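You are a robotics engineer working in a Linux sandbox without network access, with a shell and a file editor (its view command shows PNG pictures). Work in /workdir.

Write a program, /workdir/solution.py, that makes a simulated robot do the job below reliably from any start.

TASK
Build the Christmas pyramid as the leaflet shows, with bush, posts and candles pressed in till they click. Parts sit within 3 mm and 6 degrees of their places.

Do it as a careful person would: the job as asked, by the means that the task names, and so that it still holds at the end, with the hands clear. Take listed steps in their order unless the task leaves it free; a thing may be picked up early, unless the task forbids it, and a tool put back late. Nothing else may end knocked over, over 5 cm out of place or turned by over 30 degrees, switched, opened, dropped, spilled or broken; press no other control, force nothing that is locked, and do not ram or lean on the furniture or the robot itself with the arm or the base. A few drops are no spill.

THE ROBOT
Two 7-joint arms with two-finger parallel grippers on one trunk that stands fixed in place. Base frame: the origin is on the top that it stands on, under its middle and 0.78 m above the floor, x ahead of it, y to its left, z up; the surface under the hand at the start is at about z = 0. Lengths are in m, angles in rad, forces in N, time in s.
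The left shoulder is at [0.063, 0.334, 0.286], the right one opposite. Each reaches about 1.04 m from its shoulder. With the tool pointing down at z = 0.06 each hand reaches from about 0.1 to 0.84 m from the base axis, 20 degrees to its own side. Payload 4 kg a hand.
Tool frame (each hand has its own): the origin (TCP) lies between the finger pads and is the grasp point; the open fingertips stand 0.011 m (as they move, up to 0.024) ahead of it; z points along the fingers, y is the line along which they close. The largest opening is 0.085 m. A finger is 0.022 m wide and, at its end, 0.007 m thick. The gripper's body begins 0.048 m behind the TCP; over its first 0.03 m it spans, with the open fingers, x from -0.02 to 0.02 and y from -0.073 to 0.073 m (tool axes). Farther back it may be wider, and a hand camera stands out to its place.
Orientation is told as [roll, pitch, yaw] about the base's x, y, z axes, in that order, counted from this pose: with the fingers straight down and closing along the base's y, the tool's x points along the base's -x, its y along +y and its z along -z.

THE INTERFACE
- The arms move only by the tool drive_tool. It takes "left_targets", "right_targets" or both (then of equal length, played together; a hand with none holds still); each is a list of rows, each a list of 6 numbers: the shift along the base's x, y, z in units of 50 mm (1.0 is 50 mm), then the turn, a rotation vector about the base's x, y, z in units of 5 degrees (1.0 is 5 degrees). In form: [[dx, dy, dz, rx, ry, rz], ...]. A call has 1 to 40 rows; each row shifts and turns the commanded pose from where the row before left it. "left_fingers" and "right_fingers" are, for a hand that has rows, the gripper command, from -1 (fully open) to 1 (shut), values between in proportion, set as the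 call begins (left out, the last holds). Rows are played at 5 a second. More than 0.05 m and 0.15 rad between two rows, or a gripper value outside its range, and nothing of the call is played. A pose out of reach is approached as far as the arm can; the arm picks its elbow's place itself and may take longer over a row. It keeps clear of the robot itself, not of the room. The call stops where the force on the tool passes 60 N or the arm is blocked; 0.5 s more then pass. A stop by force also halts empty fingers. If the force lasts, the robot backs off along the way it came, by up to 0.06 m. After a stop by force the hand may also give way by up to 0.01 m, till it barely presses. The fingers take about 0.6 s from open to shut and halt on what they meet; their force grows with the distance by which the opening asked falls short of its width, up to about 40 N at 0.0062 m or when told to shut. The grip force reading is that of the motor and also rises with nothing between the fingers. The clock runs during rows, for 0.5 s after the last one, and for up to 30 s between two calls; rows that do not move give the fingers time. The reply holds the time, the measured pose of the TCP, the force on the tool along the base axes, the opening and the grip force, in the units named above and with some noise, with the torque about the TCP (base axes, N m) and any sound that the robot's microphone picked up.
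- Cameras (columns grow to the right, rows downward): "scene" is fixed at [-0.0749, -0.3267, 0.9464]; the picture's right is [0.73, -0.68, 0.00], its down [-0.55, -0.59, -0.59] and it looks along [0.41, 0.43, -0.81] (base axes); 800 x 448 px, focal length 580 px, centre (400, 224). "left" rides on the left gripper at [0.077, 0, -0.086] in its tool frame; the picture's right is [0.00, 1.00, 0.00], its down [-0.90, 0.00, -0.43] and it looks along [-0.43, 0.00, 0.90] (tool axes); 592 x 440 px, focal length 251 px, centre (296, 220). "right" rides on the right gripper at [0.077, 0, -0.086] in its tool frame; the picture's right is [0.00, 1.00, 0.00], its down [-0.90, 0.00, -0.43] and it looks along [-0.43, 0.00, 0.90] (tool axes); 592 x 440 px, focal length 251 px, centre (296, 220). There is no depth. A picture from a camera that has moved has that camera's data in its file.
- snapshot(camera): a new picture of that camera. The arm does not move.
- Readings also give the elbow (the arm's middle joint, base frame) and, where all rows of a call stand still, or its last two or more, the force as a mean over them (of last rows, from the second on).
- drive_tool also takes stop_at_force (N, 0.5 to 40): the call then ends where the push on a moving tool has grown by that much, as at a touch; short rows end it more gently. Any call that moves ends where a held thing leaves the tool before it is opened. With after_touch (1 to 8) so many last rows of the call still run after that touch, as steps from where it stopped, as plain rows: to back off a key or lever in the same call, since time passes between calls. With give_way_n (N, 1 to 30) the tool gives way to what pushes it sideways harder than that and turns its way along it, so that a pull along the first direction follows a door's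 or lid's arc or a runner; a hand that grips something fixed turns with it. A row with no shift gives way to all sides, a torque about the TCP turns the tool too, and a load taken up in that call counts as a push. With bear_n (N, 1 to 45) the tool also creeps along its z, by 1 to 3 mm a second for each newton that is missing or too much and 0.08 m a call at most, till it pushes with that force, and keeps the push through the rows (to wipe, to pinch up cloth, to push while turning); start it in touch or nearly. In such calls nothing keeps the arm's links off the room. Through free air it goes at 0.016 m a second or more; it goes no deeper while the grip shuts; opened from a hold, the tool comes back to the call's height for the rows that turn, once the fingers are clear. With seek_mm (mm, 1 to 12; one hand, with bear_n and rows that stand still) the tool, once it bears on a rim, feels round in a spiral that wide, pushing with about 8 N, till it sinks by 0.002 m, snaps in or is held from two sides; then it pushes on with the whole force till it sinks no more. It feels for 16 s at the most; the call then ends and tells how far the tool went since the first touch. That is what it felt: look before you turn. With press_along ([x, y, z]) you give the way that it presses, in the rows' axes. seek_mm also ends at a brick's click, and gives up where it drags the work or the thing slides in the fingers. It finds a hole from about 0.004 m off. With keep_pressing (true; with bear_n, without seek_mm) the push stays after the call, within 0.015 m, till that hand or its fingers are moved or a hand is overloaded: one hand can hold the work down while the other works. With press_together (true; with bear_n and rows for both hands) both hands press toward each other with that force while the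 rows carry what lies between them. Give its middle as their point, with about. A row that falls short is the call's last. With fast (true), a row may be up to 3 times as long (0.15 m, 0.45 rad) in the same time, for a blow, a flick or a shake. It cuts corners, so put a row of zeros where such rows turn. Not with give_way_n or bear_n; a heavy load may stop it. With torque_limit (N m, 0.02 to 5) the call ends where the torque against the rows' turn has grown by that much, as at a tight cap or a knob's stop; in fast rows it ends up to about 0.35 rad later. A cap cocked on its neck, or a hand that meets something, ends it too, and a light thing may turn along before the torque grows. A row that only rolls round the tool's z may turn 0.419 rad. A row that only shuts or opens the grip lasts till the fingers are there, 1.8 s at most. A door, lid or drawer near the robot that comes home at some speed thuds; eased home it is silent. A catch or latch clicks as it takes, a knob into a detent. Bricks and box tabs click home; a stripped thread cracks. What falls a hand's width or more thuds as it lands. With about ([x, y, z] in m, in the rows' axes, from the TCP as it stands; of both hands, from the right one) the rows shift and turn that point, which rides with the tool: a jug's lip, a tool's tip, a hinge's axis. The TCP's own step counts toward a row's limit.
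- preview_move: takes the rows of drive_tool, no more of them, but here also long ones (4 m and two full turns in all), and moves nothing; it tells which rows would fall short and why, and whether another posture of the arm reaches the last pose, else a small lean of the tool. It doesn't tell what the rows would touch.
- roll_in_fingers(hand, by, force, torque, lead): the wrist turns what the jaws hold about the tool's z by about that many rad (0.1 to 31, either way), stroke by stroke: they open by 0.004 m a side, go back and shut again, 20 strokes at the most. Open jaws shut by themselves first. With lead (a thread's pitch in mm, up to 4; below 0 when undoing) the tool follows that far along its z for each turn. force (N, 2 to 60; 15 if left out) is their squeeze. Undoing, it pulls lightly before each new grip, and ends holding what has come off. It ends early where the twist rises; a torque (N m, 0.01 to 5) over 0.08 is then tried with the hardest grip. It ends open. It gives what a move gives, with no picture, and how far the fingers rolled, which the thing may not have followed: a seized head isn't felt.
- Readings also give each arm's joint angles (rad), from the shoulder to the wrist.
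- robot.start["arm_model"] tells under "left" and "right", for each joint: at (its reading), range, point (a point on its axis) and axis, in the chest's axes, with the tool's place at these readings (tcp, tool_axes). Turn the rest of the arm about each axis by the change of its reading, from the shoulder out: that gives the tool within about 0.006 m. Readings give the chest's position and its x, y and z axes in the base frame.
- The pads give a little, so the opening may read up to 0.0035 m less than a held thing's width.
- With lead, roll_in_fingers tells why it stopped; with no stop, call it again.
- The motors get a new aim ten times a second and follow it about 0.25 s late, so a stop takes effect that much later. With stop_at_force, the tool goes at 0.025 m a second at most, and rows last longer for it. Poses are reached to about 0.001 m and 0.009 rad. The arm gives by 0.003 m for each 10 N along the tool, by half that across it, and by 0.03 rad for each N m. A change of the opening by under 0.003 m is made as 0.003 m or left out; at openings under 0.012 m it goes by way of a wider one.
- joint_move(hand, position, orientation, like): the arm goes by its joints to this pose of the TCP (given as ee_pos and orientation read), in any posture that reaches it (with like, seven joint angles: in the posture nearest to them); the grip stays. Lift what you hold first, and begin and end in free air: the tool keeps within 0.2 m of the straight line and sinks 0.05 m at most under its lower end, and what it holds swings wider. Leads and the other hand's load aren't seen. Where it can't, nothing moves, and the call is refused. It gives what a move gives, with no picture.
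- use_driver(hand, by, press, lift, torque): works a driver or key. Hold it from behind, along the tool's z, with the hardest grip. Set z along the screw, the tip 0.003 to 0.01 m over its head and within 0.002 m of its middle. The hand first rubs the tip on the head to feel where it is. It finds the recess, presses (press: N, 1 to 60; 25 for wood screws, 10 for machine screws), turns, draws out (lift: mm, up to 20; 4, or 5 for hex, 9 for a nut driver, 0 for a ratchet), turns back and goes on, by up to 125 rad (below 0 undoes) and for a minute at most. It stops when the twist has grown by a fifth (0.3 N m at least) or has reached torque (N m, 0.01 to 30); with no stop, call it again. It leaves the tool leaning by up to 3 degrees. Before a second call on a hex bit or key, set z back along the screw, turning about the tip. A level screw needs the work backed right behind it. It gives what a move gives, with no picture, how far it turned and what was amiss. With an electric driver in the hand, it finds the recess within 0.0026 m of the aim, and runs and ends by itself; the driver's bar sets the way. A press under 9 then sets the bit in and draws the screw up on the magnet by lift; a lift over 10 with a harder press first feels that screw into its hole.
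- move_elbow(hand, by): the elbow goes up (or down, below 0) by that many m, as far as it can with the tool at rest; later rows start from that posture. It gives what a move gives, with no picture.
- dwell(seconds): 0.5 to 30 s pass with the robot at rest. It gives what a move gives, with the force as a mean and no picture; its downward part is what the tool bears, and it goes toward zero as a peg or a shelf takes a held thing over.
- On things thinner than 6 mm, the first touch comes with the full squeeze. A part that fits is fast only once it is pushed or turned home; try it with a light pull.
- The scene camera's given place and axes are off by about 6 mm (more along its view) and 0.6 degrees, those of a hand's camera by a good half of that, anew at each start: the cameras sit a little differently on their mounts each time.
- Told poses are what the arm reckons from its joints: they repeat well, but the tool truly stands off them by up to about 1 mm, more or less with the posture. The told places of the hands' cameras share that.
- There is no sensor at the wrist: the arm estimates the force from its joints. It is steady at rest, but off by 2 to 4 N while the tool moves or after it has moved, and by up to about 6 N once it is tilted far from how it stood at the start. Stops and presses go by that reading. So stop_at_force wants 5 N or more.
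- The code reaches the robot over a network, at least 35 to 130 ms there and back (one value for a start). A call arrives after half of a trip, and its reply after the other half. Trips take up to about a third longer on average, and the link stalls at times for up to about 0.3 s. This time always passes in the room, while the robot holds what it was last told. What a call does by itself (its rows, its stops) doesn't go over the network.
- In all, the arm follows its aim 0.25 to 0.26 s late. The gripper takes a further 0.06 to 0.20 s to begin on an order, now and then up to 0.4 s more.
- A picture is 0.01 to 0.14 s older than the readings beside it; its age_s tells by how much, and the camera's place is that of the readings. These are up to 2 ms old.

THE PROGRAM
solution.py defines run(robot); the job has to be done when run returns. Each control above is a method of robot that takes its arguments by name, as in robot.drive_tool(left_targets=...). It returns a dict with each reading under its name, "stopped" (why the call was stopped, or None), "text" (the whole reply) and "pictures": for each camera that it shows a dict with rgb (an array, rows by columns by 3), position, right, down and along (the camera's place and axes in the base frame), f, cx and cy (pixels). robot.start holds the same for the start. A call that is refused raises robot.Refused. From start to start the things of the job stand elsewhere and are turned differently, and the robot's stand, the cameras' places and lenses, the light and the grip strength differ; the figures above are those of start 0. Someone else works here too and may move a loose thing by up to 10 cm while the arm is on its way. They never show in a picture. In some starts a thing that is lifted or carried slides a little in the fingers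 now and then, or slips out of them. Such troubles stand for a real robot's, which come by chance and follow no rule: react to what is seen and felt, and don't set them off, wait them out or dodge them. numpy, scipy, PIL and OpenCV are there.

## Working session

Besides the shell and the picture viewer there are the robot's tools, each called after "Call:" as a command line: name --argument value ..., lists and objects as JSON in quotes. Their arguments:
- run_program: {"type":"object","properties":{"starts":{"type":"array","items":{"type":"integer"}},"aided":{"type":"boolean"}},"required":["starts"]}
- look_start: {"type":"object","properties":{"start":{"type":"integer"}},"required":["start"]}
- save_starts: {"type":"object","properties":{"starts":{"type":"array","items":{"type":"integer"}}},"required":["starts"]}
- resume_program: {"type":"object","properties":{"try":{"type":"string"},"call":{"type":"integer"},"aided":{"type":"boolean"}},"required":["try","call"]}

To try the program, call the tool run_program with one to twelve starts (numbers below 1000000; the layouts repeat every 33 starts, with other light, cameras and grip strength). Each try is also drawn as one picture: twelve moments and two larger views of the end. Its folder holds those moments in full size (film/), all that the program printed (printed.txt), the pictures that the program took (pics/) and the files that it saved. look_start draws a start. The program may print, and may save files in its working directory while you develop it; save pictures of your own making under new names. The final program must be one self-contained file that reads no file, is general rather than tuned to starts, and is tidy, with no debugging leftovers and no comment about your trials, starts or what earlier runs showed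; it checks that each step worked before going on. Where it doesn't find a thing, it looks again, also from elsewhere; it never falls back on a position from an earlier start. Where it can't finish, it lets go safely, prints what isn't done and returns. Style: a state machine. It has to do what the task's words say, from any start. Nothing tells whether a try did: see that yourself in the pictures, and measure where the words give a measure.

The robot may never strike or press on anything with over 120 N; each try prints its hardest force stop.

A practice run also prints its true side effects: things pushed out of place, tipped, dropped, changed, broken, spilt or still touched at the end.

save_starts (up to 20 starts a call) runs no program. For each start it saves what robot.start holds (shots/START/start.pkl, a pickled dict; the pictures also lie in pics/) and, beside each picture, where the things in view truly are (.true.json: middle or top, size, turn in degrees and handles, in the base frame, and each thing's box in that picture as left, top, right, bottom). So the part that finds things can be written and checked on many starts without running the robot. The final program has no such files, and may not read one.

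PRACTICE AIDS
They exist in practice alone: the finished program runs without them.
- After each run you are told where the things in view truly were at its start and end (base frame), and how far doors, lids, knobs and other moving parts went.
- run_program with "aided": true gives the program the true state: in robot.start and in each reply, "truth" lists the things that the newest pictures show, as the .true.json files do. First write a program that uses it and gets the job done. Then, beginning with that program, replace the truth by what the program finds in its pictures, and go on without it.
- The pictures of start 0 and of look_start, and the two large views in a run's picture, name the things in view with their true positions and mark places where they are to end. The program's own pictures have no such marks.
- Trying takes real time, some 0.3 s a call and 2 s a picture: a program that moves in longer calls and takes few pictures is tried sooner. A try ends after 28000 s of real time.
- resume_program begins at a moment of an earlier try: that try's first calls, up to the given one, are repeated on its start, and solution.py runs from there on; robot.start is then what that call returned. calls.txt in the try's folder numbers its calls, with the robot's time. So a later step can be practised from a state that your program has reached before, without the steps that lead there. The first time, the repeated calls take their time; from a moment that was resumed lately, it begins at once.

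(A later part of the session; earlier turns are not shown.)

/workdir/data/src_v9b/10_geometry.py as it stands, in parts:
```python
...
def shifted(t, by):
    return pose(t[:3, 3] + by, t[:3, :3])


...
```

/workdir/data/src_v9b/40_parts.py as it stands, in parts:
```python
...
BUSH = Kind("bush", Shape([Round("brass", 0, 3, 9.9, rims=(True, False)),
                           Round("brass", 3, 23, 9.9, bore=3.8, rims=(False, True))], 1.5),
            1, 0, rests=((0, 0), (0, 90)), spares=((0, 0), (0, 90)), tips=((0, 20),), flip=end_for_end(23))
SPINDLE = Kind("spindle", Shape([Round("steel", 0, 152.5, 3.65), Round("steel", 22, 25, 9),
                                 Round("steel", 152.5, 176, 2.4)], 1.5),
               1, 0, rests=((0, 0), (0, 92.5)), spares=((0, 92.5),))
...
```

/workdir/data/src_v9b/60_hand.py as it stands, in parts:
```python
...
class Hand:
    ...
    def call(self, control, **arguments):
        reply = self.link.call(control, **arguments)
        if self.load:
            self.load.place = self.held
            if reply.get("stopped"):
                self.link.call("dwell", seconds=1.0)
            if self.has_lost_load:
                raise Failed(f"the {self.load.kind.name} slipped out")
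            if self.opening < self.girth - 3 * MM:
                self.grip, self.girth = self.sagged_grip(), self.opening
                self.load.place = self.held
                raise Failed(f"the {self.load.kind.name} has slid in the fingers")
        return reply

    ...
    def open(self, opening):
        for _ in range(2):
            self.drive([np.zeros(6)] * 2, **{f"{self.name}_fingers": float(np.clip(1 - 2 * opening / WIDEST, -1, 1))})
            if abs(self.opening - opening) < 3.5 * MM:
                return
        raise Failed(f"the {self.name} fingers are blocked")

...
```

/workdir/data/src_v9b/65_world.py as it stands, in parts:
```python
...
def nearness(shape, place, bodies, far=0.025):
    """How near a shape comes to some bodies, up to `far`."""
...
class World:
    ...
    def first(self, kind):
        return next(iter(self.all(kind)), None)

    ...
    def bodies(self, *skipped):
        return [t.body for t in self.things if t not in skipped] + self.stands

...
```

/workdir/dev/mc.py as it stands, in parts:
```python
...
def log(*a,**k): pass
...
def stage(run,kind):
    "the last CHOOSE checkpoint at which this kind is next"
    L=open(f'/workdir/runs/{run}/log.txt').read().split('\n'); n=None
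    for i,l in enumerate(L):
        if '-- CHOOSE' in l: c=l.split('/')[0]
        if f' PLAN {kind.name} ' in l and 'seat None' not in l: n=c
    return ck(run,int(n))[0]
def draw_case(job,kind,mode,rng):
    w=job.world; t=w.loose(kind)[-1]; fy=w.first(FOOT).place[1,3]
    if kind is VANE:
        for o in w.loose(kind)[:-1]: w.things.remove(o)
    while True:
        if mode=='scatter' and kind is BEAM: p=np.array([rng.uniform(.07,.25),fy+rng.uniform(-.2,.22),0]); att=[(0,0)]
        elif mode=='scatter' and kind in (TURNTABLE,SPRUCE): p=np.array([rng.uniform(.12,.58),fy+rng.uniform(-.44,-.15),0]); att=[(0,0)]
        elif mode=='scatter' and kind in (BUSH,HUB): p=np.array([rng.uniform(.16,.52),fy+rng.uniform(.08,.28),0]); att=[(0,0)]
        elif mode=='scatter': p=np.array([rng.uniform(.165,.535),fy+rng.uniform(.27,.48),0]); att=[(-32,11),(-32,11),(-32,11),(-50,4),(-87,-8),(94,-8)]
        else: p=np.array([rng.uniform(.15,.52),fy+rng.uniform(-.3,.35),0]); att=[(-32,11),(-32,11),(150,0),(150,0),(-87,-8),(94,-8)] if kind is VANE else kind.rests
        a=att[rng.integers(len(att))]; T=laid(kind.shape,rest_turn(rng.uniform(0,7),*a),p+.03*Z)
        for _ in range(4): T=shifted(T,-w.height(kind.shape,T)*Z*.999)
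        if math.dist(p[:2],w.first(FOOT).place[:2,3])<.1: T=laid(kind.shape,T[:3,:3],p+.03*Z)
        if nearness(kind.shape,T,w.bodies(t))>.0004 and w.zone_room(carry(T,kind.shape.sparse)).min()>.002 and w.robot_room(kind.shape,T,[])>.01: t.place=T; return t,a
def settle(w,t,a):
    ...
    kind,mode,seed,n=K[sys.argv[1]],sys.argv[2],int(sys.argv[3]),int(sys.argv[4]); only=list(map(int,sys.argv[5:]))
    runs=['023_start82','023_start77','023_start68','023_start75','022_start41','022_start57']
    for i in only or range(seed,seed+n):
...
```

View /workdir/v/a.jpg

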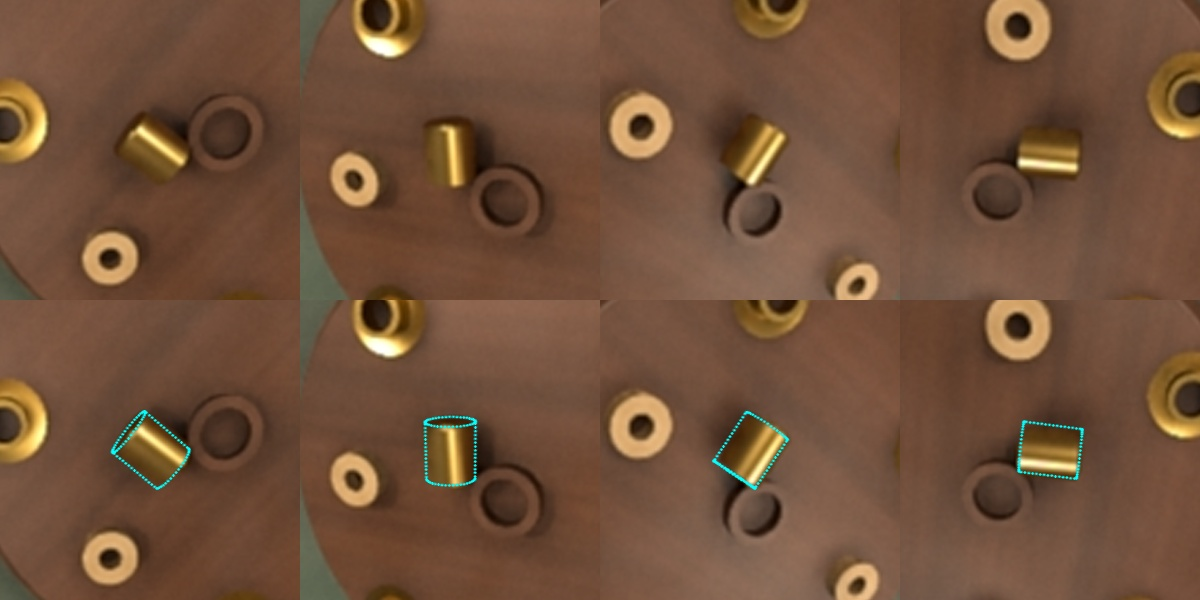

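```bash
cd /workdir && cat src/58_search.py
```

```text
# ---------------------------------------------------------------- finding parts

TILE = 0.048
SHIFTS = np.array([(x, y, 0) for x in np.arange(-22, 23, 4) for y in np.arange(-22, 23, 4)], np.float32) * MM


def laid(shape, rotation, spot):
    """The pose of a shape turned this way, with its middle over a spot and its lowest point on it."""
    height = (shape.skin @ rotation[2]).min()
    return pose(spot - (rotation @ shape.middle) * (1, 1, 0) - height * Z, rotation)


def rest_turn(yaw, roll, pitch):
    return turn(Z * yaw) @ turn(Y * pitch * DEG) @ turn(X * roll * DEG)


@functools.cache
def lies(kind):
    """Each way in which a part can lie at the origin, finely enough for a first match."""
    out = []
    for roll, pitch in kind.rests:
        upright = (roll, pitch) == (0, 0)
        span = 2 * math.pi / (max(kind.folds, 1) if upright else 1)
        count = 1 if upright and not kind.folds else math.ceil(span * min(kind.shape.radius, 0.09) / (7 * MM))
        out += [laid(kind.shape, rest_turn(span * k / count, roll, pitch), np.zeros(3)) for k in range(count)]
    return np.array(out)


@functools.cache
def sketch(shape, direction):
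    """A few contour points, with tangents and paints, as seen from about this direction."""
    look = unit(direction if any(direction[:2]) else (0.5, 0, direction[2]))
    points, tangents, _, paints = shape.contour(shape.middle + 0.3 * look)
    length = np.cumsum(np.linalg.norm(np.cross(tangents, look), axis=1))
    picks = np.searchsorted(length, steps(40, 1) * length[-1])
    return points[picks], tangents[picks], np.searchsorted(shape.palette, paints[picks])


def tile_scores(kind, view, maps, spot):
    """How well the picture's edges agree with each lie at each shift round a spot."""
    places, camera = lies(kind), view.camera
    turns, origins = places[:, :3, :3], places[:, :3, 3] + spot
    looks = unit(np.einsum("hji,hj->hi", turns, camera[:3, 3] - origins) - kind.shape.middle)
    points, tangents, paints = map(np.array, zip(*(sketch(kind.shape, tuple(d)) for d in (4 * looks).round())))
    seen = (points @ turns.transpose(0, 2, 1) + (origins - camera[:3, 3])[:, None]) @ camera[:3, :3]
    along = tangents @ turns.transpose(0, 2, 1) @ camera[:3, :3]
    along = along[..., :2] - seen[..., :2] * along[..., 2:] / np.maximum(seen[..., 2:], 0.01)
    heading = (np.arctan2(along[..., 0], -along[..., 1]) * HEADINGS / math.pi).round().astype(np.int32) % HEADINGS
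    x, y, z = (seen[..., k, None].astype(np.float32) + (SHIFTS @ camera[:3, k]).astype(np.float32) for k in range(3))
    scale = np.float32(view.focal / 2) / np.maximum(z, np.float32(0.01))
    height, width = maps.shape[2:]
    columns = np.clip(x * scale + np.float32(view.centre[0] / 2 + 0.5), 0, width - 1).astype(np.int32)
    rows = np.clip(y * scale + np.float32(view.centre[1] / 2 + 0.5), 0, height - 1).astype(np.int32)
    layer = ((paints * HEADINGS + heading) * height).astype(np.int32)
    return maps.take((layer[..., None] + rows) * width + columns).mean(1, dtype=np.float32) / 255


def painted(shape, place, views, others=()):
    """How well the colours on a shape's visible skin agree with its paints."""
    found = [np.zeros(0)]
    for view in views:
        points, _, outward, paints = view.contour(shape, place, others)
        rim = outward.any(1)
        pixels = view.project(carry(place, points[rim]))
        inward = unit(pixels - view.project(carry(place, points[rim] + 1e-4 * outward[rim])))
        colours = view.lookup(view.rgb, pixels + 2 * inward)
        found += [view.likeness(paint, colours[paints[rim] == paint]) for paint in shape.palette]
    found = np.concatenate(found)
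    return float(found.sum() / max(len(found), 10))


def nearest_views(views, point, count):
    return sorted((v for v in views if v.shows(point)), key=lambda v: np.linalg.norm(v.camera[:3, 3] - point))[:count]


def filling(shape, view, near):
    """A measure for poses near this one: the area in square mm by which its paints outweigh others in a shape's silhouette."""
    area = (np.linalg.norm(carry(near, shape.middle) - view.camera[:3, 3]) / view.focal / MM) ** 2
    likeness = np.max([view.likeness(paint, view.rgb) for paint in shape.palette], 0)
    votes = (2 * likeness - 1) * view.free * area
    return lambda place: float(votes[view.silhouette(shape, place) > 0].sum())


def either_way(kind, fit, views, fit_from):
    """Turns a fit end for end if the views speak clearly for that."""
    fillings = [filling(kind.shape, view, fit.place) for view in views]

    def filled(place):
        return sum(measure(place) for measure in fillings)

    def merit(fit):
        return (fit.score - 0.25) * fit.count + filled(fit.place) / 10

    slides = [pose(z * MM * Z) for z in ((0,) if kind.folds or kind is BUSH else range(-9, 10))]
    kept, flipped = (fit_from(max((place @ slide for slide in slides), key=filled)) for place in (fit.place, fit.place @ kind.flip))
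    kept = max(fit, kept, key=merit)
    log('flip?', kind.name, len(views), merit(flipped) - merit(kept), (filled(flipped.place) - filled(kept.place)) / 10, detail=True)  #dev
    return flipped if merit(flipped) > merit(kept) + 4 else kept


def settled(kind, place, world):
    """The pose in which a part would rest on a level top, if it leans nearly like that."""
    lean = min((pitch * DEG for _, pitch in kind.rests), key=lambda lean: abs(lean - lean_of(place)))
    if kind is VANE or abs(lean - lean_of(place)) > 20 * DEG:
        return None
    axis, spot = math.cos(lean) * Z + math.sin(lean) * unit(level(place[:3, 2])), level(carry(place, kind.shape.middle))
    return laid(kind.shape, swing(place[:3, 2], axis) @ place[:3, :3], spot + world.floor(spot, kind) * Z)


def locate(kind, start, views, world, others=()):
    """Fits a loose part from a rough pose; it counts as resting on a level top where that fits as well."""
    shape, spread, slacks = kind.shape, [6 * MM] * 3 + [12 * DEG] * 3, (4, 3, 3, 2, 2, 1.5, 1.2, 1, 0.8)
    fit = refine(shape, start, views, spread, others, slacks)
    sunk = -world.height(shape, fit.place)
    if sunk > 1.5 * MM:
        raised = shifted(fit.place, (sunk - 0.5 * MM) * Z)
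        fit = refine(shape, raised, views, [3 * MM, 3 * MM, 0.2 * MM] + [3 * DEG] * 3, others, slacks[3:])
    rest = settled(kind, fit.place, world)
    if rest is not None:
        tilt = 0.1 * DEG + 0.01 * lean_of(rest)
        calm = [4 * MM, 4 * MM, 0.7 * MM, tilt, tilt, 6 * DEG]
        resting = refine(shape, rest, views, calm, others, slacks[3:])
        if resting.score > fit.score - 0.02:
            fit, spread = resting, calm
    if kind.flip is not None and fit.score > 0.35 and lean_of(fit.place) > 20 * DEG * (kind is not BUSH):
        fit = either_way(kind, fit, views, lambda place: refine(shape, place, views, spread, others, slacks[4:]))
    fit.score *= (0.5 + 0.5 * min(1.0, painted(shape, fit.place, views, others) / 0.7)) * min(1.0, fit.count / 50)
    return fit


def locate_in_stand(kind, stand, views, world, others):
    """Fits a slim part that may lean far in its stand."""
    pivot, spread = 4 * MM * Z, [0.7 * MM] * 3 + [3 * DEG] * 2 + [0.01 * DEG]
    leans = np.concatenate([[0 * X]] + [5 * ring * DEG * circle(6 * ring) for ring in (1, 2, 3)])
    fits = (refine(kind.shape, nudge(stand, np.r_[0, 0, 0, lean], carry(stand, pivot)), views, spread, others,
                   (3, 2, 1.5, 1), pivot=pivot) for lean in leans)
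    return locate(kind, best_fit(fits).place, views, world, others)


def overlap(shape, place, other, where):
    """Whether two shapes would stand in each other."""
    if np.linalg.norm(carry(place, shape.middle) - carry(where, other.middle)) > shape.radius + other.radius:
        return False
    points = carry(inverse(where) @ place, shape.skin[::3])
    return (other.distance(points) < 2 * MM).mean() > 0.25


def search(kind, views, box, world, others=(), count=1, known=()):
    """The best fits for a kind of part within a box (x0, x1, y0, y1) on the table, best first."""
    shape, maps, guesses = kind.shape, {}, []
    for x, y in itertools.product(np.arange(box[0] + TILE / 2, box[1] + TILE / 2, TILE),
                                  np.arange(box[2] + TILE / 2, box[3] + TILE / 2, TILE)):
        spot = np.array([x, y, np.mean([world.floor((x + dx, y + dy), kind) for dx, dy, _ in SHIFTS[::13]])])
        near = nearest_views(views, spot + 0.015 * Z, 3)
        probes = spot + np.concatenate([1.5 * SHIFTS + z * Z for z in (0.008, 0.024)])
        if not near or np.mean([v.likeness(shape.main_paint, v.lookup(v.rgb, v.project(probes))) for v in near], 0).max() < 0.6:
            continue
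        for view in near:
            if view not in maps:
                maps[view] = np.array([view.evidence(paint) for paint in shape.palette])
        scores = np.mean([tile_scores(kind, view, maps[view], spot) for view in near], 0)
        for lie in np.argsort(-scores.max(1))[:3]:
            guesses.append((scores[lie].max(), shifted(lies(kind)[lie], spot + SHIFTS[scores[lie].argmax()])))
    fits, tried = list(known), 0
    for score, place in sorted(guesses, key=lambda guess: -guess[0]):
        if score < 0.3 or tried >= 12 + 9 * count:
            break
        if not any(overlap(shape, place, *other) for other in others):
            fits.append(locate(kind, place, nearest_views(views, carry(place, shape.middle), 4), world, others))
            tried += 1
    best = []
    for fit in sorted(fits, key=lambda fit: -fit.score):
        if not any(overlap(shape, fit.place, *other) for other in [*others, *((shape, b.place) for b in best)]):
            best.append(fit)
    return best


def find_mat(views, foot):
    """The mat under the foot, as a shape and its pose."""
    cell, size = 3 * MM, 400
    grid = foot[:3, 3] + cell * np.stack(np.broadcast_arrays(*(np.ogrid[:size, :size]), size / 2), -1) - cell * size / 2
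    votes, counts = np.zeros((2, size, size))
    for view in views:
        shown = view.shows(grid)
        votes += shown * view.likeness("mat", view.lookup(view.rgb, view.project(grid)))
        counts += shown
    green = cv2.morphologyEx((votes > 0.55 * np.maximum(counts, 1)).astype(np.uint8), cv2.MORPH_OPEN, np.ones((7, 7)))
    labels, _ = ndimage.label(green | (np.linalg.norm(grid - foot[:3, 3], axis=2) < 0.14))
    points = grid[labels == labels[size // 2, size // 2]][:, :2]
    (x, y), (length, width), angle = cv2.minAreaRect((points / MM).astype(np.float32))
    slab = Shape([Prism("mat", rect(-length / 2, length / 2, -width / 2, width / 2), -20, 0)], 50)
    return slab, pose((x * MM, y * MM, MAT_TOP), turn(Z * angle * DEG))
```

```bash
cd /workdir && cat src/50_vision.py; cat dev/mcs.sh; cat dev/drops.py
```

```text
# ---------------------------------------------------------------- pictures

def sample(image, points):
    """The image's values at an array of (column, row) places, interpolated."""
    flat = np.ascontiguousarray(points, np.float32).reshape(len(points), -1, 2)
    values = cv2.remap(image, flat, None, cv2.INTER_LINEAR, borderMode=cv2.BORDER_REPLICATE)
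    return values.reshape(*points.shape[:-1], *image.shape[2:])


# Ranges of log(red / green), log(green / blue) and log(brightness) for each paint.
PAINTS = {
    "mat": ((-0.10, 0.02), (0.15, 0.27), (3.3, 5.2)),
    "dark": ((0.27, 0.55), (0.12, 0.42), (3.0, 4.8)),
    "wood": ((0.17, 0.32), (0.32, 0.50), (4.2, 5.6)),
    "white": ((0.0, 0.18), (0.02, 0.20), (4.9, 5.6)),
    "steel": ((0.05, 0.22), (0.0, 0.30), (3.5, 5.6)),
    "brass": ((0.0, 0.36), (0.62, 2.0), (2.8, 5.6)),
    "green": ((-0.9, -0.28), (0.3, 0.8), (2.8, 4.8)),
    "red": ((0.62, 2.5), (0.0, 0.5), (2.8, 5.2)),
}
FOOT_TONE = (0.365, 0.27)
HEADINGS = 8


def tones(rgb):
    level = np.log(rgb + np.float32(4))
    return np.stack([level[..., 0] - level[..., 1], level[..., 1] - level[..., 2],
                     np.log(rgb.mean(-1, dtype=np.float32) + 4)], -1)


def in_sight(points, eye, bodies):
    """Which of the points no body hides from an eye."""
    seen = np.ones(len(points), bool)
    if len(points) and len(bodies):
        middle = points.mean(0)
        reach = np.linalg.norm(points - middle, axis=1).max()
        for (shape, place), aside in zip(bodies, segment_distance(middles(bodies), eye, middle)):
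            if aside < shape.radius + reach:
                back = inverse(place)
                seen[seen] = ~shape.hides(carry(back, points[seen]), carry(back, eye))
    return seen


class Mount:
    """Where a hand's camera truly sits relative to its told place, and its colour cast."""

    def __init__(self):
        self.error = np.eye(4)
        self.cast = np.zeros(3, np.float32)
        self.known = False


class View:
    """One picture of a hand's camera; `passing` are the bodies that stood about only while it was taken."""

    TINTS = np.array([[1 / 3, 1 / 3, 1 / 3], [1.3, -1.3, 0], [0.6, 0.6, -1.2]], np.float32)

    def __init__(self, picture, mount, opening, passing=()):
        self.rgb, self.mount, self.passing = np.asarray(picture["rgb"]), mount, passing
        u, _, vt = np.linalg.svd(np.array([picture["right"], picture["down"], picture["along"]]).T)
        self.told = pose(picture["position"], u @ vt)
        self.focal, self.centre = picture["f"], np.array([picture["cx"], picture["cy"]]) - 0.5
        self.tints = (32 * cv2.GaussianBlur(self.rgb.astype(np.float32), (0, 0), 0.6) @ self.TINTS.T).astype(np.int16)
        self.free = self.clear_of_hand(opening)

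    @property
    def camera(self):
        return self.told @ self.mount.error

    def clear_of_hand(self, opening):
        mask = 1 - self.silhouette(jaws_shape(half_mm(opening)), self.told @ inverse(LENS))
        mask[[0, -1]] = mask[:, [0, -1]] = 0
        return cv2.erode(mask, np.ones((5, 5), np.uint8))

    def silhouette(self, shape, place):
        mask = np.zeros(self.rgb.shape[:2], np.uint8)
        for hull in shape.hulls:
            seen = carry(inverse(self.camera) @ place, hull)
            seen = seen[seen[:, 2] > 0.01]
            if len(seen):
                pixels = (self.centre + self.focal * seen[:, :2] / seen[:, 2:]).round().astype(np.int32)
                cv2.fillConvexPoly(mask, cv2.convexHull(pixels), 1)
        return mask

    def project(self, points):
        seen = carry(inverse(self.camera), points)
        depth = seen[..., 2:]
        return np.where(depth > 0.01, self.centre + self.focal * seen[..., :2] / np.maximum(depth, 0.01), -9.0)

    def lookup(self, image, pixels):
        """The nearest values of an image; its border stands for all that lies outside."""
        columns = np.clip(pixels[..., 0] + 0.5, 0, image.shape[1] - 1).astype(np.intp)
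        rows = np.clip(pixels[..., 1] + 0.5, 0, image.shape[0] - 1).astype(np.intp)
        return image[rows, columns]

    def shows(self, points):
        return self.lookup(self.free, self.project(points)) > 0

    def likeness(self, paint, rgb):
        """How well colours agree with a paint, from 0 to 1."""
        low, high = np.array(PAINTS[paint], np.float32).T
        tone = tones(rgb) - self.mount.cast
        off = np.maximum(0, np.maximum(low - tone, tone - high)) / np.float32([0.04, 0.05, 0.15])
        return np.exp(-0.5 * (off ** 2).sum(-1))

    def evidence(self, paint):
        """For each heading, a half-size map of how near an edge of that heading lies beside this paint."""
        tints = self.tints / np.float32(32)
        dx, dy = (cv2.Sobel(tints, -1, *order, scale=1 / 8) for order in ((1, 0), (0, 1)))
        xx, xy, yy = (cv2.blur(np.einsum("ijk,ijk->ij", a, b), (3, 3)) for a, b in ((dx, dx), (dx, dy), (dy, dy)))
        power = np.hypot(xx - yy, 2 * xy) * 100 / np.maximum(tints[..., 0], 25)
        painted = self.likeness(paint, cv2.blur(self.rgb, (2, 2)))
        strength = power / (power + 4.0 ** 2) * (0.15 + 0.85 * cv2.dilate(painted, np.ones((5, 5))))
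        heading, maps = np.arctan2(2 * xy, xx - yy), []
        for k in range(HEADINGS):
            level = strength * np.maximum(0, np.cos(heading - k * 2 * math.pi / HEADINGS)) ** 2
            level = cv2.GaussianBlur(cv2.dilate(level, np.ones((3, 3))), (0, 0), 1.0)
            maps.append(np.where(self.free > 0, level, 0.35)[::2, ::2])
        maps = np.pad(np.array(maps)[:, 1:-1, 1:-1], ((0, 0), (1, 1), (1, 1)), constant_values=0.35)
        return (255 * maps).astype(np.uint8)

    def contour(self, shape, place, others=()):
        """The part of a shape's contour that this picture shows, in the shape's own frame."""
        eye = self.camera[:3, 3]
        rows = shape.contour(carry(inverse(place), eye))
        points = carry(place, rows[0])
        keep = self.shows(points)
        keep[keep] = in_sight(points[keep], eye, [*others, *(body for body in self.passing if body[0] is not shape)])
        return [r[keep] for r in rows]

    def across(self, points, tangents):
        """Pixels of edge points, the edges' normals in the picture, and the pixels that a metre of edge covers."""
        pixels = self.project(points)
        along = (self.project(points + 1e-4 * tangents) - pixels) / 1e-4
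        length = np.linalg.norm(along, axis=1)
        return pixels, np.c_[along[:, 1], -along[:, 0]] / np.maximum(length, 1e-9)[:, None], length

    def edges_near(self, pixels, normals, reach):
        """Offsets and strengths (0 to 1) of the picture's edges along each normal."""
        offsets = np.arange(-reach - 1.5, reach + 1.6, 0.5)
        line = pixels[:, None] + offsets[:, None] * normals[:, None]
        side = np.c_[-normals[:, 1], normals[:, 0]][:, None]
        before, level, after = (sample(self.tints, line + k * side) / np.float32(32) for k in (-1, 0, 1))
        level = (before + level + after) / 3
        scale = np.sqrt(np.maximum(level[:, 1:-1, 0], 25) / 100)
        change = np.linalg.norm(level[:, 2:] - level[:, :-2], axis=2) / scale
        sideways = np.linalg.norm(after - before, axis=2)[:, 1:-1] / (2 * scale)
        low, top, high = change[:, :-2], change[:, 1:-1], change[:, 2:]
        peak = (top > low) & (top >= high) & (sideways[:, 1:-1] < 0.6 * top)
        exact = offsets[2:-2] + 0.25 * (high - low) / np.maximum(2 * top - low - high, 1e-6)
        return exact, np.where(peak, top ** 2 / (top ** 2 + 5.0 ** 2), 0)

    def match(self, points, tangents, slack):
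        """For each edge point: its offset from the likeliest edge, a weight, and the offset's gradient in space."""
        pixels, normals, length = self.across(points, tangents)
        camera = self.camera
        seen = carry(inverse(camera), points)
        slack *= float(np.clip(0.11 / np.median(seen[:, 2]), 1, 2.5))
        offsets, strengths = self.edges_near(pixels, normals, math.ceil(2.5 * slack))
        likely = strengths * np.exp(-0.5 * (np.minimum(abs(offsets), 50) / slack) ** 2)
        rows, best = np.arange(len(points)), likely.argmax(1)
        gradient = self.focal / seen[:, 2:] * np.c_[normals, -(normals * seen[:, :2]).sum(1) / seen[:, 2]]
        share = np.minimum(1, length * MM)
        return np.clip(offsets[rows, best], -50, 50), likely[rows, best], share, gradient @ camera[:3, :3].T


@dataclass
class Fit:
    place: np.ndarray
    score: float
    count: float


def best_fit(fits):
    return max(fits, key=lambda fit: fit.score)


def refine(shape, start, views, spread, others=(), slacks=(3, 2.5, 2, 1.5, 1.2, 1, 0.8, 0.8), axes=None, pivot=None):
    """Fits a shape's pose to the edges in the views.

    spread: how far the pose may be from the start, as three shifts and three turns along `axes`.
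    """
    pivot = shape.middle if pivot is None else pivot
    frame = np.kron(np.eye(2), np.eye(3) if axes is None else axes)
    prior = frame @ np.diag(1 / np.asarray(spread, float) ** 2) @ frame.T
    place, score, count = start, 0.0, 0.0
    for index, slack in enumerate(slacks):
        if index % 3 == 0:
            contours = [v.contour(shape, place, others) for v in views]
        centre = carry(place, pivot)
        off = np.r_[centre - carry(start, pivot), rotvec(place @ inverse(start))]
        normal, right, score, count = prior.copy(), -prior @ off, 0.0, 0.0
        for view, (points, tangents, _, _) in zip(views, contours):
            if len(points) < 6:
                continue
            points = carry(place, points)
            offset, likely, share, gradient = view.match(points, tangents @ place[:3, :3].T, slack)
            rows = np.c_[gradient, np.cross(points - centre, gradient)]
            weight = likely * share / max(1.0, share.sum() / 150)
            normal += rows.T @ (rows * weight[:, None])
            right += rows.T @ (offset * weight)
            score, count = score + likely @ share, count + share.sum()
        place = nudge(place, np.linalg.solve(normal, right), centre)
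    return Fit(place, score / max(count, 10.0), count)
#!/bin/bash
# mcs.sh kind mode n
(python3 dev/mc.py $1 $2 0 $(($3/2)) > v/mc_a.txt 2>v/mc_err.txt &  python3 dev/mc.py $1 $2 $(($3/2)) $(($3/2)) > v/mc_b.txt 2>>v/mc_err.txt; wait); cat v/mc_[ab].txt > v/mc_$1_$2.txt
echo "$1 $2: $(awk '{s=""; for(i=10;i<NF;i++) s=s" "$i; c[s]++} END{for(k in c) print c[k],k}' v/mc_$1_$2.txt | sort -rn | tr '\n' ';')"; grep -hE "DEAD|LOOP" v/mc_$1_$2.txt | head -${4:-8}; grep -i error v/mc_err.txt | head -3

# practice only: let parts fall on the way, to try the recovery
import random
DROP = dict(p=0.22, done=set(), armed=None, rng=random.Random(), kinds=None)
def let_fall(hand):
    part = hand.load; DROP['armed'] = None
    log('DROP', part.kind.name, eul(hand.held))
    hand.link.call('drive_tool', **{hand.name + '_targets': [[0] * 6] * 3, hand.name + '_fingers': 1 - 2 * (hand.opening + 0.012) / WIDEST})
    hand.shut()
_mj = Hand.move_joints
def move_joints(self, goal, joints):
    if self.load and DROP['armed'] is self.load:
        DROP['armed'] = None
        share = DROP['rng'].random() ** 1.5 * 0.95
        if share > 0.08:
            q = self.joints + share * (joints - self.joints); _mj(self, self.arm.forward(q)[2], q)
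        let_fall(self)
    return _mj(self, goal, joints)
Hand.move_joints = move_joints
_grasp = Job.on_grasp
def on_grasp(self):
    state = _grasp(self); k = self.part.kind.name; n = sum(bool(t.parent) for t in self.world.things)
    if n not in DROP['done'] and DROP['rng'].random() < DROP['p'] * (1.5 if self.part.kind.count == 1 else 1): DROP['armed'] = self.part
    DROP['done'].add(n)
    return state
Job.on_grasp = on_grasp
# go on with the other steps where one cannot be done
SKIP = set()
NEEDS = {BUSH: (SPINDLE, TURNTABLE, SPRUCE, BEAM, HUB, VANE), SPINDLE: (TURNTABLE, SPRUCE, BEAM, HUB, VANE), TURNTABLE: (SPRUCE,), POST: (BEAM,), HUB: (VANE,)}
_undone, _missing, _finish = Job.undone, World.missing, Job.on_finish
Job.undone = lambda self: [k for k in _undone(self) if k not in SKIP]
World.missing = lambda self, kind: 0 if kind in SKIP else _missing(self, kind)
def on_finish(self):
    left = self.undone()
    if left and not self.quitting and self.world.mat and not self.hand.load:
        log('SKIP', left[0].name); builtins.print('skipped', left[0].name); SKIP.update((left[0], *NEEDS.get(left[0], ()))); self.searches = 0
        return State.CHOOSE
    return _finish(self)
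Job.on_finish = on_finish
```

```bash
cd /workdir && for r in $(ls runs | awk -F_ '$1>=22'); do if [ -f runs/$r/log.txt ] && ! grep -q DROP runs/$r/log.txt; then s=$(grep -hE "FAILED .* (slipped out|has slid)" runs/$r/log.txt | sed 's/ FAILED [A-Z_]* the / /; s/ slipped out//; s/ has slid.*/~/' | tr '\n' ' '); [ -n "$s" ] && echo "$r: $s => $(tail -1 runs/$r/printed.txt | cut -c1-40)"; fi; done; ls runs | awk -F_ '$1>=22{print $1}' | uniq -c | tr '\n' ' '
```

```text
022_start39: 146/244 turntable 752/1180 vane  => cpu 164 real 1965
022_start44: 168/353 bush  => cpu 131 real 997
023_start69: 131/255 turntable 151/298 turntable  => cpu 158 real 2135
023_start71: 114/264 bush  => cpu 185 real 2403
023_start76: 66/154 bush 256/551 turntable 799/1353 vane  => cpu 248 real 2515
023_start79: 183/354 turntable 815/1326 vane  => cpu 216 real 2430
025_start56: 736/1149 vane 755/1194 vane  => cpu 164 real 2138
025_start58: 61/134 bush  => cpu 157 real 2015
029_start67: 351/569 beam  => cpu 144 real 1861
029_start81: 144/262 turntable 387/646 post 554/991 beam  => cpu 218 real 1844
030_start81: 338/567 post~  => cpu 5 real 633
032_start206: 682/1116 vane  => cpu 177 real 2117
032_start209: 68/167 bush  => cpu 192 real 2114
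034_start218: 96/197 spindle 118/253 spindle  => cpu 113 real 805
034_start220: 124/216 turntable  => cpu 166 real 1816
034_start223: 63/145 bush  => cpu 209 real 948
     12 022      12 023       1 024      12 025       1 026       1 027       1 028      12 029       1 030       1 031      12 032       1 033      12 034 
```

```bash
cd /workdir && cat dev/sub.py; cat build.sh; cat dev/harness.py; grep -c CHOOSE runs/034_start212/log.txt; ls runs/034_start212/ck | wc -l; ls runs/032_start200/ck | wc -l
```

```text
def sub(f,a,b,n=1):
    p='/workdir/src/'+f; s=open(p).read(); assert s.count(a)>=1,(f,a); assert n==0 or s.count(a)==n,(f,a,s.count(a)); open(p,'w').write(s.replace(a,b))
def cut(f,a,b,new):
    "replace from the start of a up to (not including) b"
    p='/workdir/src/'+f; s=open(p).read(); i=s.index(a); j=len(s) if b is None else s.index(b,i); open(p,'w').write(s[:i]+new+s[j:])
#!/bin/bash
# build.sh            final program
# build.sh dev [stop after N fitted parts [extra.py]]     (resume finds its checkpoint by itself)
cd /workdir
if [ "$1" = dev ]; then
  cat src/*.py dev/harness.py $3 > solution.py
  echo "STOP=${2:-99}" >> solution.py
else cat src/*.py | grep -v '#dev$' > solution.py; fi
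python3 -c "import ast;ast.parse(open('solution.py').read())" && wc -l solution.py


# ======== development harness
import glob, os, pickle, time, traceback
np.set_printoptions(precision=2, suppress=True, linewidth=250)
DEV = dict(calls=0, t=0, pics=0, t0=time.time())
def fmt(a):
    if isinstance(a, (float, np.floating)): return '%.2f' % a
    if isinstance(a, np.ndarray): return '[' + ' '.join(('%.2f' if abs(a).max() < 3 else '%.1f') % x for x in a.ravel()) + ']'
    if isinstance(a, (list, tuple)): return '(' + ' '.join(map(fmt, a)) + ')'
    return str(a)
def log(*a, detail=False):
    with open('log.txt', 'a') as f: f.write('%d/%d %s' % (DEV['calls'], DEV['t'], '~' * bool(detail)) + ' '.join(map(fmt, a)) + '\n')
import builtins
def print(*a):
    t = ' '.join(map(str, a))
    if t.startswith(('cpu', 'not done', 'the pyramid')) or 'Error' in t or not os.path.exists('log.txt'): builtins.print(t)
    else: DEV.setdefault('said', []).append(t); log('said', t, detail=':' in t)
def eul(T): return np.r_[T[:3, 3] * 1000, Rotation.from_matrix(T[:3, :3]).as_euler('xyz') / DEG]
def tooleul(T): return np.r_[T[:3, 3] * 1000, Rotation.from_matrix(T[:3, :3] @ DOWN).as_euler('xyz') / DEG].round().astype(int).tolist()
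def show(tag, v, items, others=(), c=None, size=360):
    sh, T = items[-1]; half = max(0.035, min(sh.radius * 1.15, 0.09)) if c is None else 0.045
    c = carry(T, sh.middle) if c is None else c
    uv = v.project(c); s = size / (2 * half * v.focal / max(0.03, carry(inverse(v.camera), c)[2])); org = uv - size / 2 / s
    im = cv2.warpAffine(v.rgb, np.array([[s, 0, -s * org[0]], [0, s, -s * org[1]]]), (size, size), flags=cv2.INTER_CUBIC)
    for sh, T in items:
        for q in (v.project(carry(T, v.contour(sh, T, [o for o in others if o[0] is not sh or o[1] is not T])[0])) - org) * s:
            if 0 < q.min() and q.max() < size: cv2.circle(im, tuple((q * 8).round().astype(int)), 6, (0, 255, 255), -1, cv2.LINE_AA, 3)
    DEV['pics'] += 1; name = '%04d_%03d_%s' % (DEV['calls'], DEV['pics'] % 1000, tag)
    cv2.putText(im, name, (3, 12), 0, 0.45, (255, 255, 0), 1)
    os.makedirs('o', exist_ok=True); cv2.imwrite('o/' + name + '.jpg', im[..., ::-1])
def truth_of(link, thing):
    T = [t for t in link.readings.get('truth') or [] if thing.kind.name in t['name']]
    if not T or thing.kind.name == 'vane holder': return ''
    t = min(T, key=lambda t: np.linalg.norm(thing.middle - t['centre']))
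    return ('truth', (t['centre'] - thing.middle) * 1000, t['yaw'], t['tilt'])
def named():
    d = {k: v for k, v in globals().items() if isinstance(v, Kind)}
    d.update({k + '.shape': v.shape for k, v in list(d.items())})
    d.update({'stand ' + k.name: v for k, v in STANDS.items()})
    d.update({'step%d' % i: s for i, s in enumerate(STEPS.values())})
    d.update({k: v for k, v in globals().items() if isinstance(v, type) and v.__module__ == Kind.__module__})
    d.update({'State.' + s.name: s for s in State})
    return d
def checkpoint(job, state):
    if state.name not in ('CHOOSE', 'INSERT', 'ALIGN', 'FIND', 'RECOVER') or DEV.get('last') == DEV['calls']: return
    DEV['last'] = DEV['calls']
    ids = {id(v): k for k, v in named().items()}; ids[id(job.link)] = 'link'
    class P(pickle.Pickler):
        def persistent_id(s, o): return ids.get(id(o))
        def reducer_override(s, o):
            if id(type(o)) in ids and not isinstance(o, (type, enum.Enum)): return object.__new__, (type(o),), o.__dict__
            return NotImplemented
    os.makedirs('ck', exist_ok=True); views = job.views
    with open('ck/%d.pkl' % DEV['calls'], 'wb') as f: job.saved = {k: v for k, v in job.link.readings.items() if k != 'pictures'}; P(f).dump((job, state))
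    r = job.link.readings
    with open('ck/index.txt', 'a') as f: f.write(' '.join(map(str, [DEV['calls'], r['t'], *r['left_joint angles'], *r['right_joint angles']])) + '\n')
    log('--', state.name, 'cpu %.0f real %.0f' % (time.process_time(), time.time() - DEV['t0']), detail=True)
    if state.name == 'CHOOSE' and sum(bool(t.parent) for t in job.world.things) >= STOP: raise Stop()
class Stop(BaseException): pass
def restore(path, link):
    d = named(); d['link'] = link
    class U(pickle.Unpickler):
        def persistent_load(s, k): return d.get(k, Link)
    job, state = U(open(path, 'rb')).load()
    for k in ('detours', 'approaches'): job.__dict__.setdefault(k, 0)
    job.__dict__.setdefault('unheard', []); job.planner.__dict__.setdefault('jams', 0)
    for h in job.hands: h.__dict__.setdefault('girth', job.plan.grasp.width if job.plan else None)
    if job.plan: job.plan.take.site.__dict__.setdefault('aside', 0 * Z)
    for t in job.world.things: t.__dict__.setdefault('doubts', 2 * t.__dict__.pop('doubted', 0))
    return job, state
_call = Link.call
def call(self, control, **a):
    try: r = _call(self, control, **a)
    except Failed as e: log('REFUSED', e); raise
    DEV['calls'] += 1; DEV['t'] = self.readings['t']
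    if r.get('stopped') or r.get('heard'): log('  !', control, r.get('stopped'), r.get('heard'), detail=not r.get('stopped') and r.get('heard') == 'snap')
    return r
Link.call = call
def run(robot):
    try:
        if robot.start['t'] > 0:
            r = robot.start; key = np.r_[r['t'], r['left_joint angles'], r['right_joint angles']]
            found = [(np.abs((row[1:] - key) * np.r_[0.01, np.ones(14)]).sum(), os.path.dirname(f), int(row[0])) for f in glob.glob('/workdir/runs/*/ck/index.txt') for row in np.loadtxt(f, ndmin=2)]
            d, folder, n = min(found); log('resume', d * 1000, folder, n)
            link = Link(robot); job, state = restore('%s/%d.pkl' % (folder, n), link); DEV['calls'] = n
            if 'experiment' in globals(): return experiment(job, state)
            job.run(state)
        else: Job(robot).run()
    except Stop: pass
    except Exception:
        log(traceback.format_exc()); print(traceback.format_exc()[-300:])
    print('cpu %.0f real %.0f' % (time.process_time(), time.time() - DEV['t0']))
21
64
66
```

```bash
cd /workdir && cat src/10_geometry.py | sed -n 1,119p; sed -n 1,163p src/30_shapes.py | grep -nE "def |class |\"\"\""
```

```text
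import enum
import functools
import heapq
import itertools
import math
import re
from dataclasses import dataclass, field, replace

import cv2
import numpy as np
from scipy import ndimage
from scipy.spatial.transform import Rotation

MM = 0.001
DEG = math.pi / 180
X, Y, Z = np.eye(3)
HANDS = ("left", "right")
DOWN = np.diag([-1.0, 1.0, -1.0])


# ---------------------------------------------------------------- rigid motions

def unit(v):
    v = np.asarray(v, float)
    return v / np.maximum(np.linalg.norm(v, axis=-1, keepdims=True), 1e-12)


def wrap(angle, period=2 * math.pi):
    return (angle + period / 2) % period - period / 2


def turn(vector):
    """Rotation matrix of a rotation vector."""
    return cv2.Rodrigues(np.asarray(vector, float).reshape(3, 1))[0]


def rotvec(matrix):
    return Rotation.from_matrix(matrix[:3, :3]).as_rotvec()


def pose(position=(0, 0, 0), rotation=None):
    out = np.eye(4)
    out[:3, 3] = position
    if rotation is not None:
        out[:3, :3] = rotation
    return out


def inverse(t):
    return pose(-t[:3, :3].T @ t[:3, 3], t[:3, :3].T)


def carry(t, points):
    return np.asarray(points) @ t[:3, :3].T + t[:3, 3]


def shifted(t, by):
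    return pose(t[:3, 3] + by, t[:3, :3])


def difference(a, b):
    """The shift and the rotation vector that take one pose to another."""
    return np.r_[b[:3, 3] - a[:3, 3], rotvec(b[:3, :3] @ a[:3, :3].T)]


def nudge(place, step, pivot):
    """A pose moved by a shift and by a turn about a point."""
    rotation = turn(step[3:])
    return pose(pivot + step[:3] + rotation @ (place[:3, 3] - pivot), rotation @ place[:3, :3])


def between(a, b, share):
    return nudge(a, share * difference(a, b), a[:3, 3])


def gap(a, b):
    """Distance and angle from one pose to another."""
    cosine = (np.trace(b[:3, :3] @ a[:3, :3].T) - 1) / 2
    return float(np.linalg.norm(b[:3, 3] - a[:3, 3])), math.acos(min(1.0, max(-1.0, cosine)))


def swing(a, b):
    """The least rotation that takes direction a to direction b."""
    axis = np.cross(a, b)
    if np.linalg.norm(axis) < 1e-9:
        axis = 1e-12 * np.cross(a, X if abs(a[0]) < 0.9 else Y)
    return turn(axis / np.linalg.norm(axis) * math.atan2(np.linalg.norm(axis), np.dot(a, b)))


def yaw_of(t):
    return math.atan2(t[1, 0] - t[0, 1], t[0, 0] + t[1, 1])


def roll_pitch_yaw(r):
    return [math.atan2(r[2, 1], r[2, 2]), math.atan2(-r[2, 0], math.hypot(r[0, 0], r[1, 0])), math.atan2(r[1, 0], r[0, 0])]


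def lean_of(t):
    return math.acos(min(1.0, max(-1.0, t[2, 2])))


def level(vector):
    return vector * np.array([1.0, 1.0, 0.0])


def spun_like(place, other):
    """A pose turned about its own z so as to come as near as it can to another's orientation."""
    return pose(place[:3, 3], swing(other[:3, 2], place[:3, 2]) @ other[:3, :3])


def segment_distance(points, a, b):
    share = np.clip((points - a) @ (b - a) / max((b - a) @ (b - a), 1e-12), 0, 1)
    return np.linalg.norm(points - a - np.outer(share, b - a), axis=1)


def tool_turn(yaw=0.0, pitch=0.0, roll=0.0):
    """Tool orientation; a positive pitch lifts the camera's side."""
    return turn(Z * yaw) @ turn(Y * pitch) @ turn(X * roll) @ DOWN

7:def circle(count):
12:def steps(length, spacing):
17:class Round:
18:    """A cylinder or cone along z, perhaps bored; sizes in mm."""
20:    def __init__(self, paint, z0, z1, r0, r1=None, bore=0.0, at=(0, 0), rims=(True, True)):
27:    def planes(self):
33:    def edges(self, spacing):
34:        """Rows of point, tangent and the normals of the two faces that meet there."""
43:    def flanks(self, spacing):
44:        """Rows of axis point, radius and slope, from which the outline is found for any eye."""
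49:    def skin(self, spacing):
56:class Prism:
57:    """A convex outline (counterclockwise) drawn up along the z of a frame; sizes in mm."""
59:    def __init__(self, paint, outline, z0, z1, frame=None, hole=None):
66:    def planes(self):
70:    def edges(self, spacing):
84:    def flanks(self, spacing):
87:    def skin(self, spacing):
96:def turned(paint, profile):
97:    """The smooth run of cones through these heights and radii."""
101:def rect(x0, x1, y0, y1):
105:class Shape:
106:    """A rigid thing made of convex solids."""
108:    def __init__(self, solids, spacing=2.0, paint=None):
126:    def distance(self, points):
127:        """A lower bound of each point's distance from the shape; negative inside."""
130:    def hides(self, points, eye):
131:        """Whether the shape stands between each point and the eye."""
140:    def contour(self, eye):
141:        """Edge points that an eye sees, with tangents, outward directions (zero on creases) and paints."""
161:def middles(bodies):
162:    """The middles of some bodies; a body is a shape with its pose."""
```

```bash
cd /workdir && python3 - <<'E'
s=open('dev/mc.py').read()
s=s.replace("""        else: p=np.array([rng.uniform(.15,.52),fy+rng.uniform(-.3,.35),0]); att=""","""        else:
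            p=np.array([rng.uniform(.15,.52),fy+rng.uniform(-.3,.35),0])
            if mode=='near': p=np.array([rng.uniform(.05,.2),rng.uniform(-.3,.4),0])
            if mode=='foot': a=rng.uniform(0,7); p=np.array([.36,fy,0])+.14*rng.uniform(0,1)**.5*np.array([math.cos(a),math.sin(a),0])
            att=""")
s=s.replace("""        if nearness(kind.shape,T,w.bodies(t))>.0004 and""","""        for _ in range(12*(mode=='foot' and T[2,3]>.025 and kind is not BUSH)):
            if nearness(kind.shape,T,w.bodies(t))<=.0004: T=shifted(T,.001*Z)
        if nearness(kind.shape,T,w.bodies(t))>.0004 and""")
s=s.replace("runs=['023_start82','023_start77','023_start68','023_start75','022_start41','022_start57']","runs=['034_start212','034_start213','034_start214','034_start215','034_start216','034_start219','034_start221']")
open('dev/mc.py','w').write(s)
E
./build.sh dev; for m in foot near drop; do dev/mcs.sh bush $m 30 6; done
```

```text
2774 solution.py
bush foot: 
UnboundLocalError: cannot access local variable 'c' where it is not associated with a value
UnboundLocalError: cannot access local variable 'c' where it is not associated with a value
bush near: 
UnboundLocalError: cannot access local variable 'c' where it is not associated with a value
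UnboundLocalError: cannot access local variable 'c' where it is not associated with a value
bush drop: 
UnboundLocalError: cannot access local variable 'c' where it is not associated with a value
UnboundLocalError: cannot access local variable 'c' where it is not associated with a value
```

```bash
cd /workdir && python3 - <<'E'
s=open('dev/mc.py').read()
s=s.replace("""    L=open(f'/workdir/runs/{run}/log.txt')""","""    if kind is BUSH:
        job=stage(run,SPINDLE); b=job.world.first(BUSH); b.parent=b.seat=None; b.fast=False; return job
    L=open(f'/workdir/runs/{run}/log.txt')""")
s=s.replace("    for i,l in enumerate(L):\n        if '-- CHOOSE' in l: c=l.split('/')[0]\n","    for i,l in enumerate(L):\n        if '-- CHOOSE' in l: c=l.split('/')[0]\n        if ' PLAN bush' in l: continue\n")
open('dev/mc.py','w').write(s)
E
time (for m in foot near drop; do dev/mcs.sh bush $m 30 6; done)
```

```text
bush foot: 15  fit;9  move fit;4  DEAD;1  tip fit;1  clear clear clear tip fit;
6 [456, 185, 19, -19, 90, 0] fy 0.12 DEAD 356s
9 [290, 9, 19, -7, 90, 0] fy 0.12 DEAD 10s
16 [476, 146, 19, -74, 90, 0] fy 0.12 DEAD 47s
27 [308, 237, 19, -162, 90, 0] fy 0.12 DEAD 26s
Still running in the background as job /tmp/bash_jobs.1000/336c9771031e (pid 12891).
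```

```bash
cd /workdir && kill -- -$(cat /tmp/bash_jobs.1000/336c9771031e/pid); cat v/mc_bush_near.txt | grep -E "DEAD|LOOP"; wc -l v/mc_bush_near.txt; sed -n 1,102p src/20_arm.py
```

```text
0 v/mc_bush_near.txt

# ---------------------------------------------------------------- arm kinematics

def spin_z(a):
    c, s, zero = np.cos(a), np.sin(a), np.zeros_like(a)
    return np.stack([c, -s, zero, s, c, zero, zero, zero, zero + 1], -1).reshape(*np.shape(a), 3, 3)


def spin_y(a):
    c, s, zero = np.cos(a), np.sin(a), np.zeros_like(a)
    return np.stack([c, zero, s, zero, zero + 1, zero, -s, zero, c], -1).reshape(*np.shape(a), 3, 3)


class Kinematics:
    """An arm with a ball shoulder, an elbow and a ball wrist, sized from the robot's arm model."""

    SWIVELS = np.linspace(-1.2, 1.2, 13)

    def __init__(self, model, chest):
        now, points, axes = np.eye(4), [], []
        for at, point, axis in zip(model["at"], model["point"], model["axis"]):
            points.append(carry(now, point))
            axes.append(now[:3, :3] @ axis)
            back = turn(-at * unit(axis))
            now = now @ pose(point - back @ point, back)
        tcp = carry(now, model["tcp"])
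        self.sign = np.sign([a[1] + a[2] for a in axes])
        self.shoulder = np.array([points[0][0], points[0][1], points[1][2]]) + chest
        self.upper = points[3][2] - points[1][2]
        self.fore = points[5][2] - points[3][2]
        self.hand = tcp[2] - points[5][2]
        self.rest = now[:3, :3] @ np.array(model["tool_axes"]).T
        self.low, self.high = np.array(model["range"]).T

    def chain(self, joints):
        """A point on each joint's axis, the axes, and the tool pose."""
        rotation, point, points, axes = np.eye(3), self.shoulder, [], []
        for angle, axis, length in zip(joints * self.sign, itertools.cycle((Z, Y)), (0, self.upper, 0, self.fore, 0, self.hand, 0)):
            points.append(point)
            axes.append(rotation @ axis)
            rotation = rotation @ turn(angle * axis)
            point = point + length * rotation[:, 2]
        return np.array(points), np.array(axes) * self.sign[:, None], pose(point, rotation @ self.rest)

    def forward(self, joints):
        """Elbow, wrist and tool pose at these joint angles."""
        points, _, tool = self.chain(joints)
        return points[3], points[5], tool

    def postures(self, tool, swivels=SWIVELS):
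        """Joint angles that reach a tool pose, and their costs: infinite at the limits and with a straight wrist."""
        wrist = tool[:3, 3] - self.hand * tool[:3, 2]
        line = wrist - self.shoulder
        span = np.linalg.norm(line)
        bend = (span ** 2 - self.upper ** 2 - self.fore ** 2) / (2 * self.upper * self.fore)
        if abs(bend) > 0.97:
            return np.zeros((1, 7)), np.array([np.inf])
        line = line / span
        rise = math.acos((self.upper ** 2 + span ** 2 - self.fore ** 2) / (2 * self.upper * span))
        up = unit(Z - line * line[2])
        swivel, back = np.tile(swivels, 2), np.repeat([1.0, -1.0], len(swivels))
        upper = math.cos(rise) * line + math.sin(rise) * (
            np.outer(np.cos(swivel), up) + np.outer(np.sin(swivel), np.cross(line, up)))
        q1 = np.arctan2(back * upper[:, 1], back * upper[:, 0])
        q2 = back * np.arccos(upper[:, 2])
        r = spin_z(q1) @ spin_y(q2)
        fore = np.einsum("nji,nj->ni", r, wrist - self.shoulder - self.upper * upper)
        q3 = np.arctan2(fore[:, 1], fore[:, 0])
        q4 = np.full_like(q1, math.acos(bend))
        r = (r @ spin_z(q3) @ spin_y(q4)).transpose(0, 2, 1) @ tool[:3, :3] @ self.rest.T
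        q5 = np.arctan2(r[:, 1, 2], r[:, 0, 2])
        q6 = np.arccos(np.clip(r[:, 2, 2], -1, 1))
        q7 = np.arctan2(r[:, 2, 1], -r[:, 2, 0])
        q = np.stack([q1, q2, q3, q4, q5, q6, q7], 1) * self.sign
        room = np.minimum(q - self.low, self.high - q)
        room[:, 3] *= 3
        cost = (swivel ** 2 + 0.15 * q3 ** 2 + 0.1 * q5 ** 2 + 6 * np.maximum(0, 1 - q4) ** 2
                + 8 * (np.maximum(0, 0.5 - room) ** 2).sum(1) + 12 * np.maximum(0, 0.6 - q6) ** 2)
        return q, np.where((room.min(1) > 0.12) & (q6 > 0.25), cost, np.inf)

    def best(self, tool):
        q, cost = self.postures(tool)
        return q[cost.argmin()], float(cost.min())

    def leeway(self, joints):
        """How far a posture keeps from the joints' limits and from a straight elbow or wrist."""
        straight = (joints * self.sign)[[3, 5]].min() - 0.25
        return min(straight, (joints - self.low).min() - 0.04, (self.high - joints).min() - 0.04)

    def glide(self, joints, *tools):
        """The posture in which straight moves through tool poses end; None if the arm cannot follow them."""
        least = min(0.0, self.leeway(joints) - 0.02)
        points, axes, now = self.chain(joints)
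        for tool in tools:
            distance, angle = gap(now, tool)
            for left in (*range(math.ceil(distance / 0.03 + angle / 0.15), 0, -1), 1):
                jacobian = np.c_[np.cross(axes, now[:3, 3] - points), axes].T
                joints = joints + jacobian.T @ np.linalg.solve(jacobian @ jacobian.T + 1e-5 * np.eye(6), difference(now, tool) / left)
                if self.leeway(joints) < least:
                    return None
                points, axes, now = self.chain(joints)
        return joints
```

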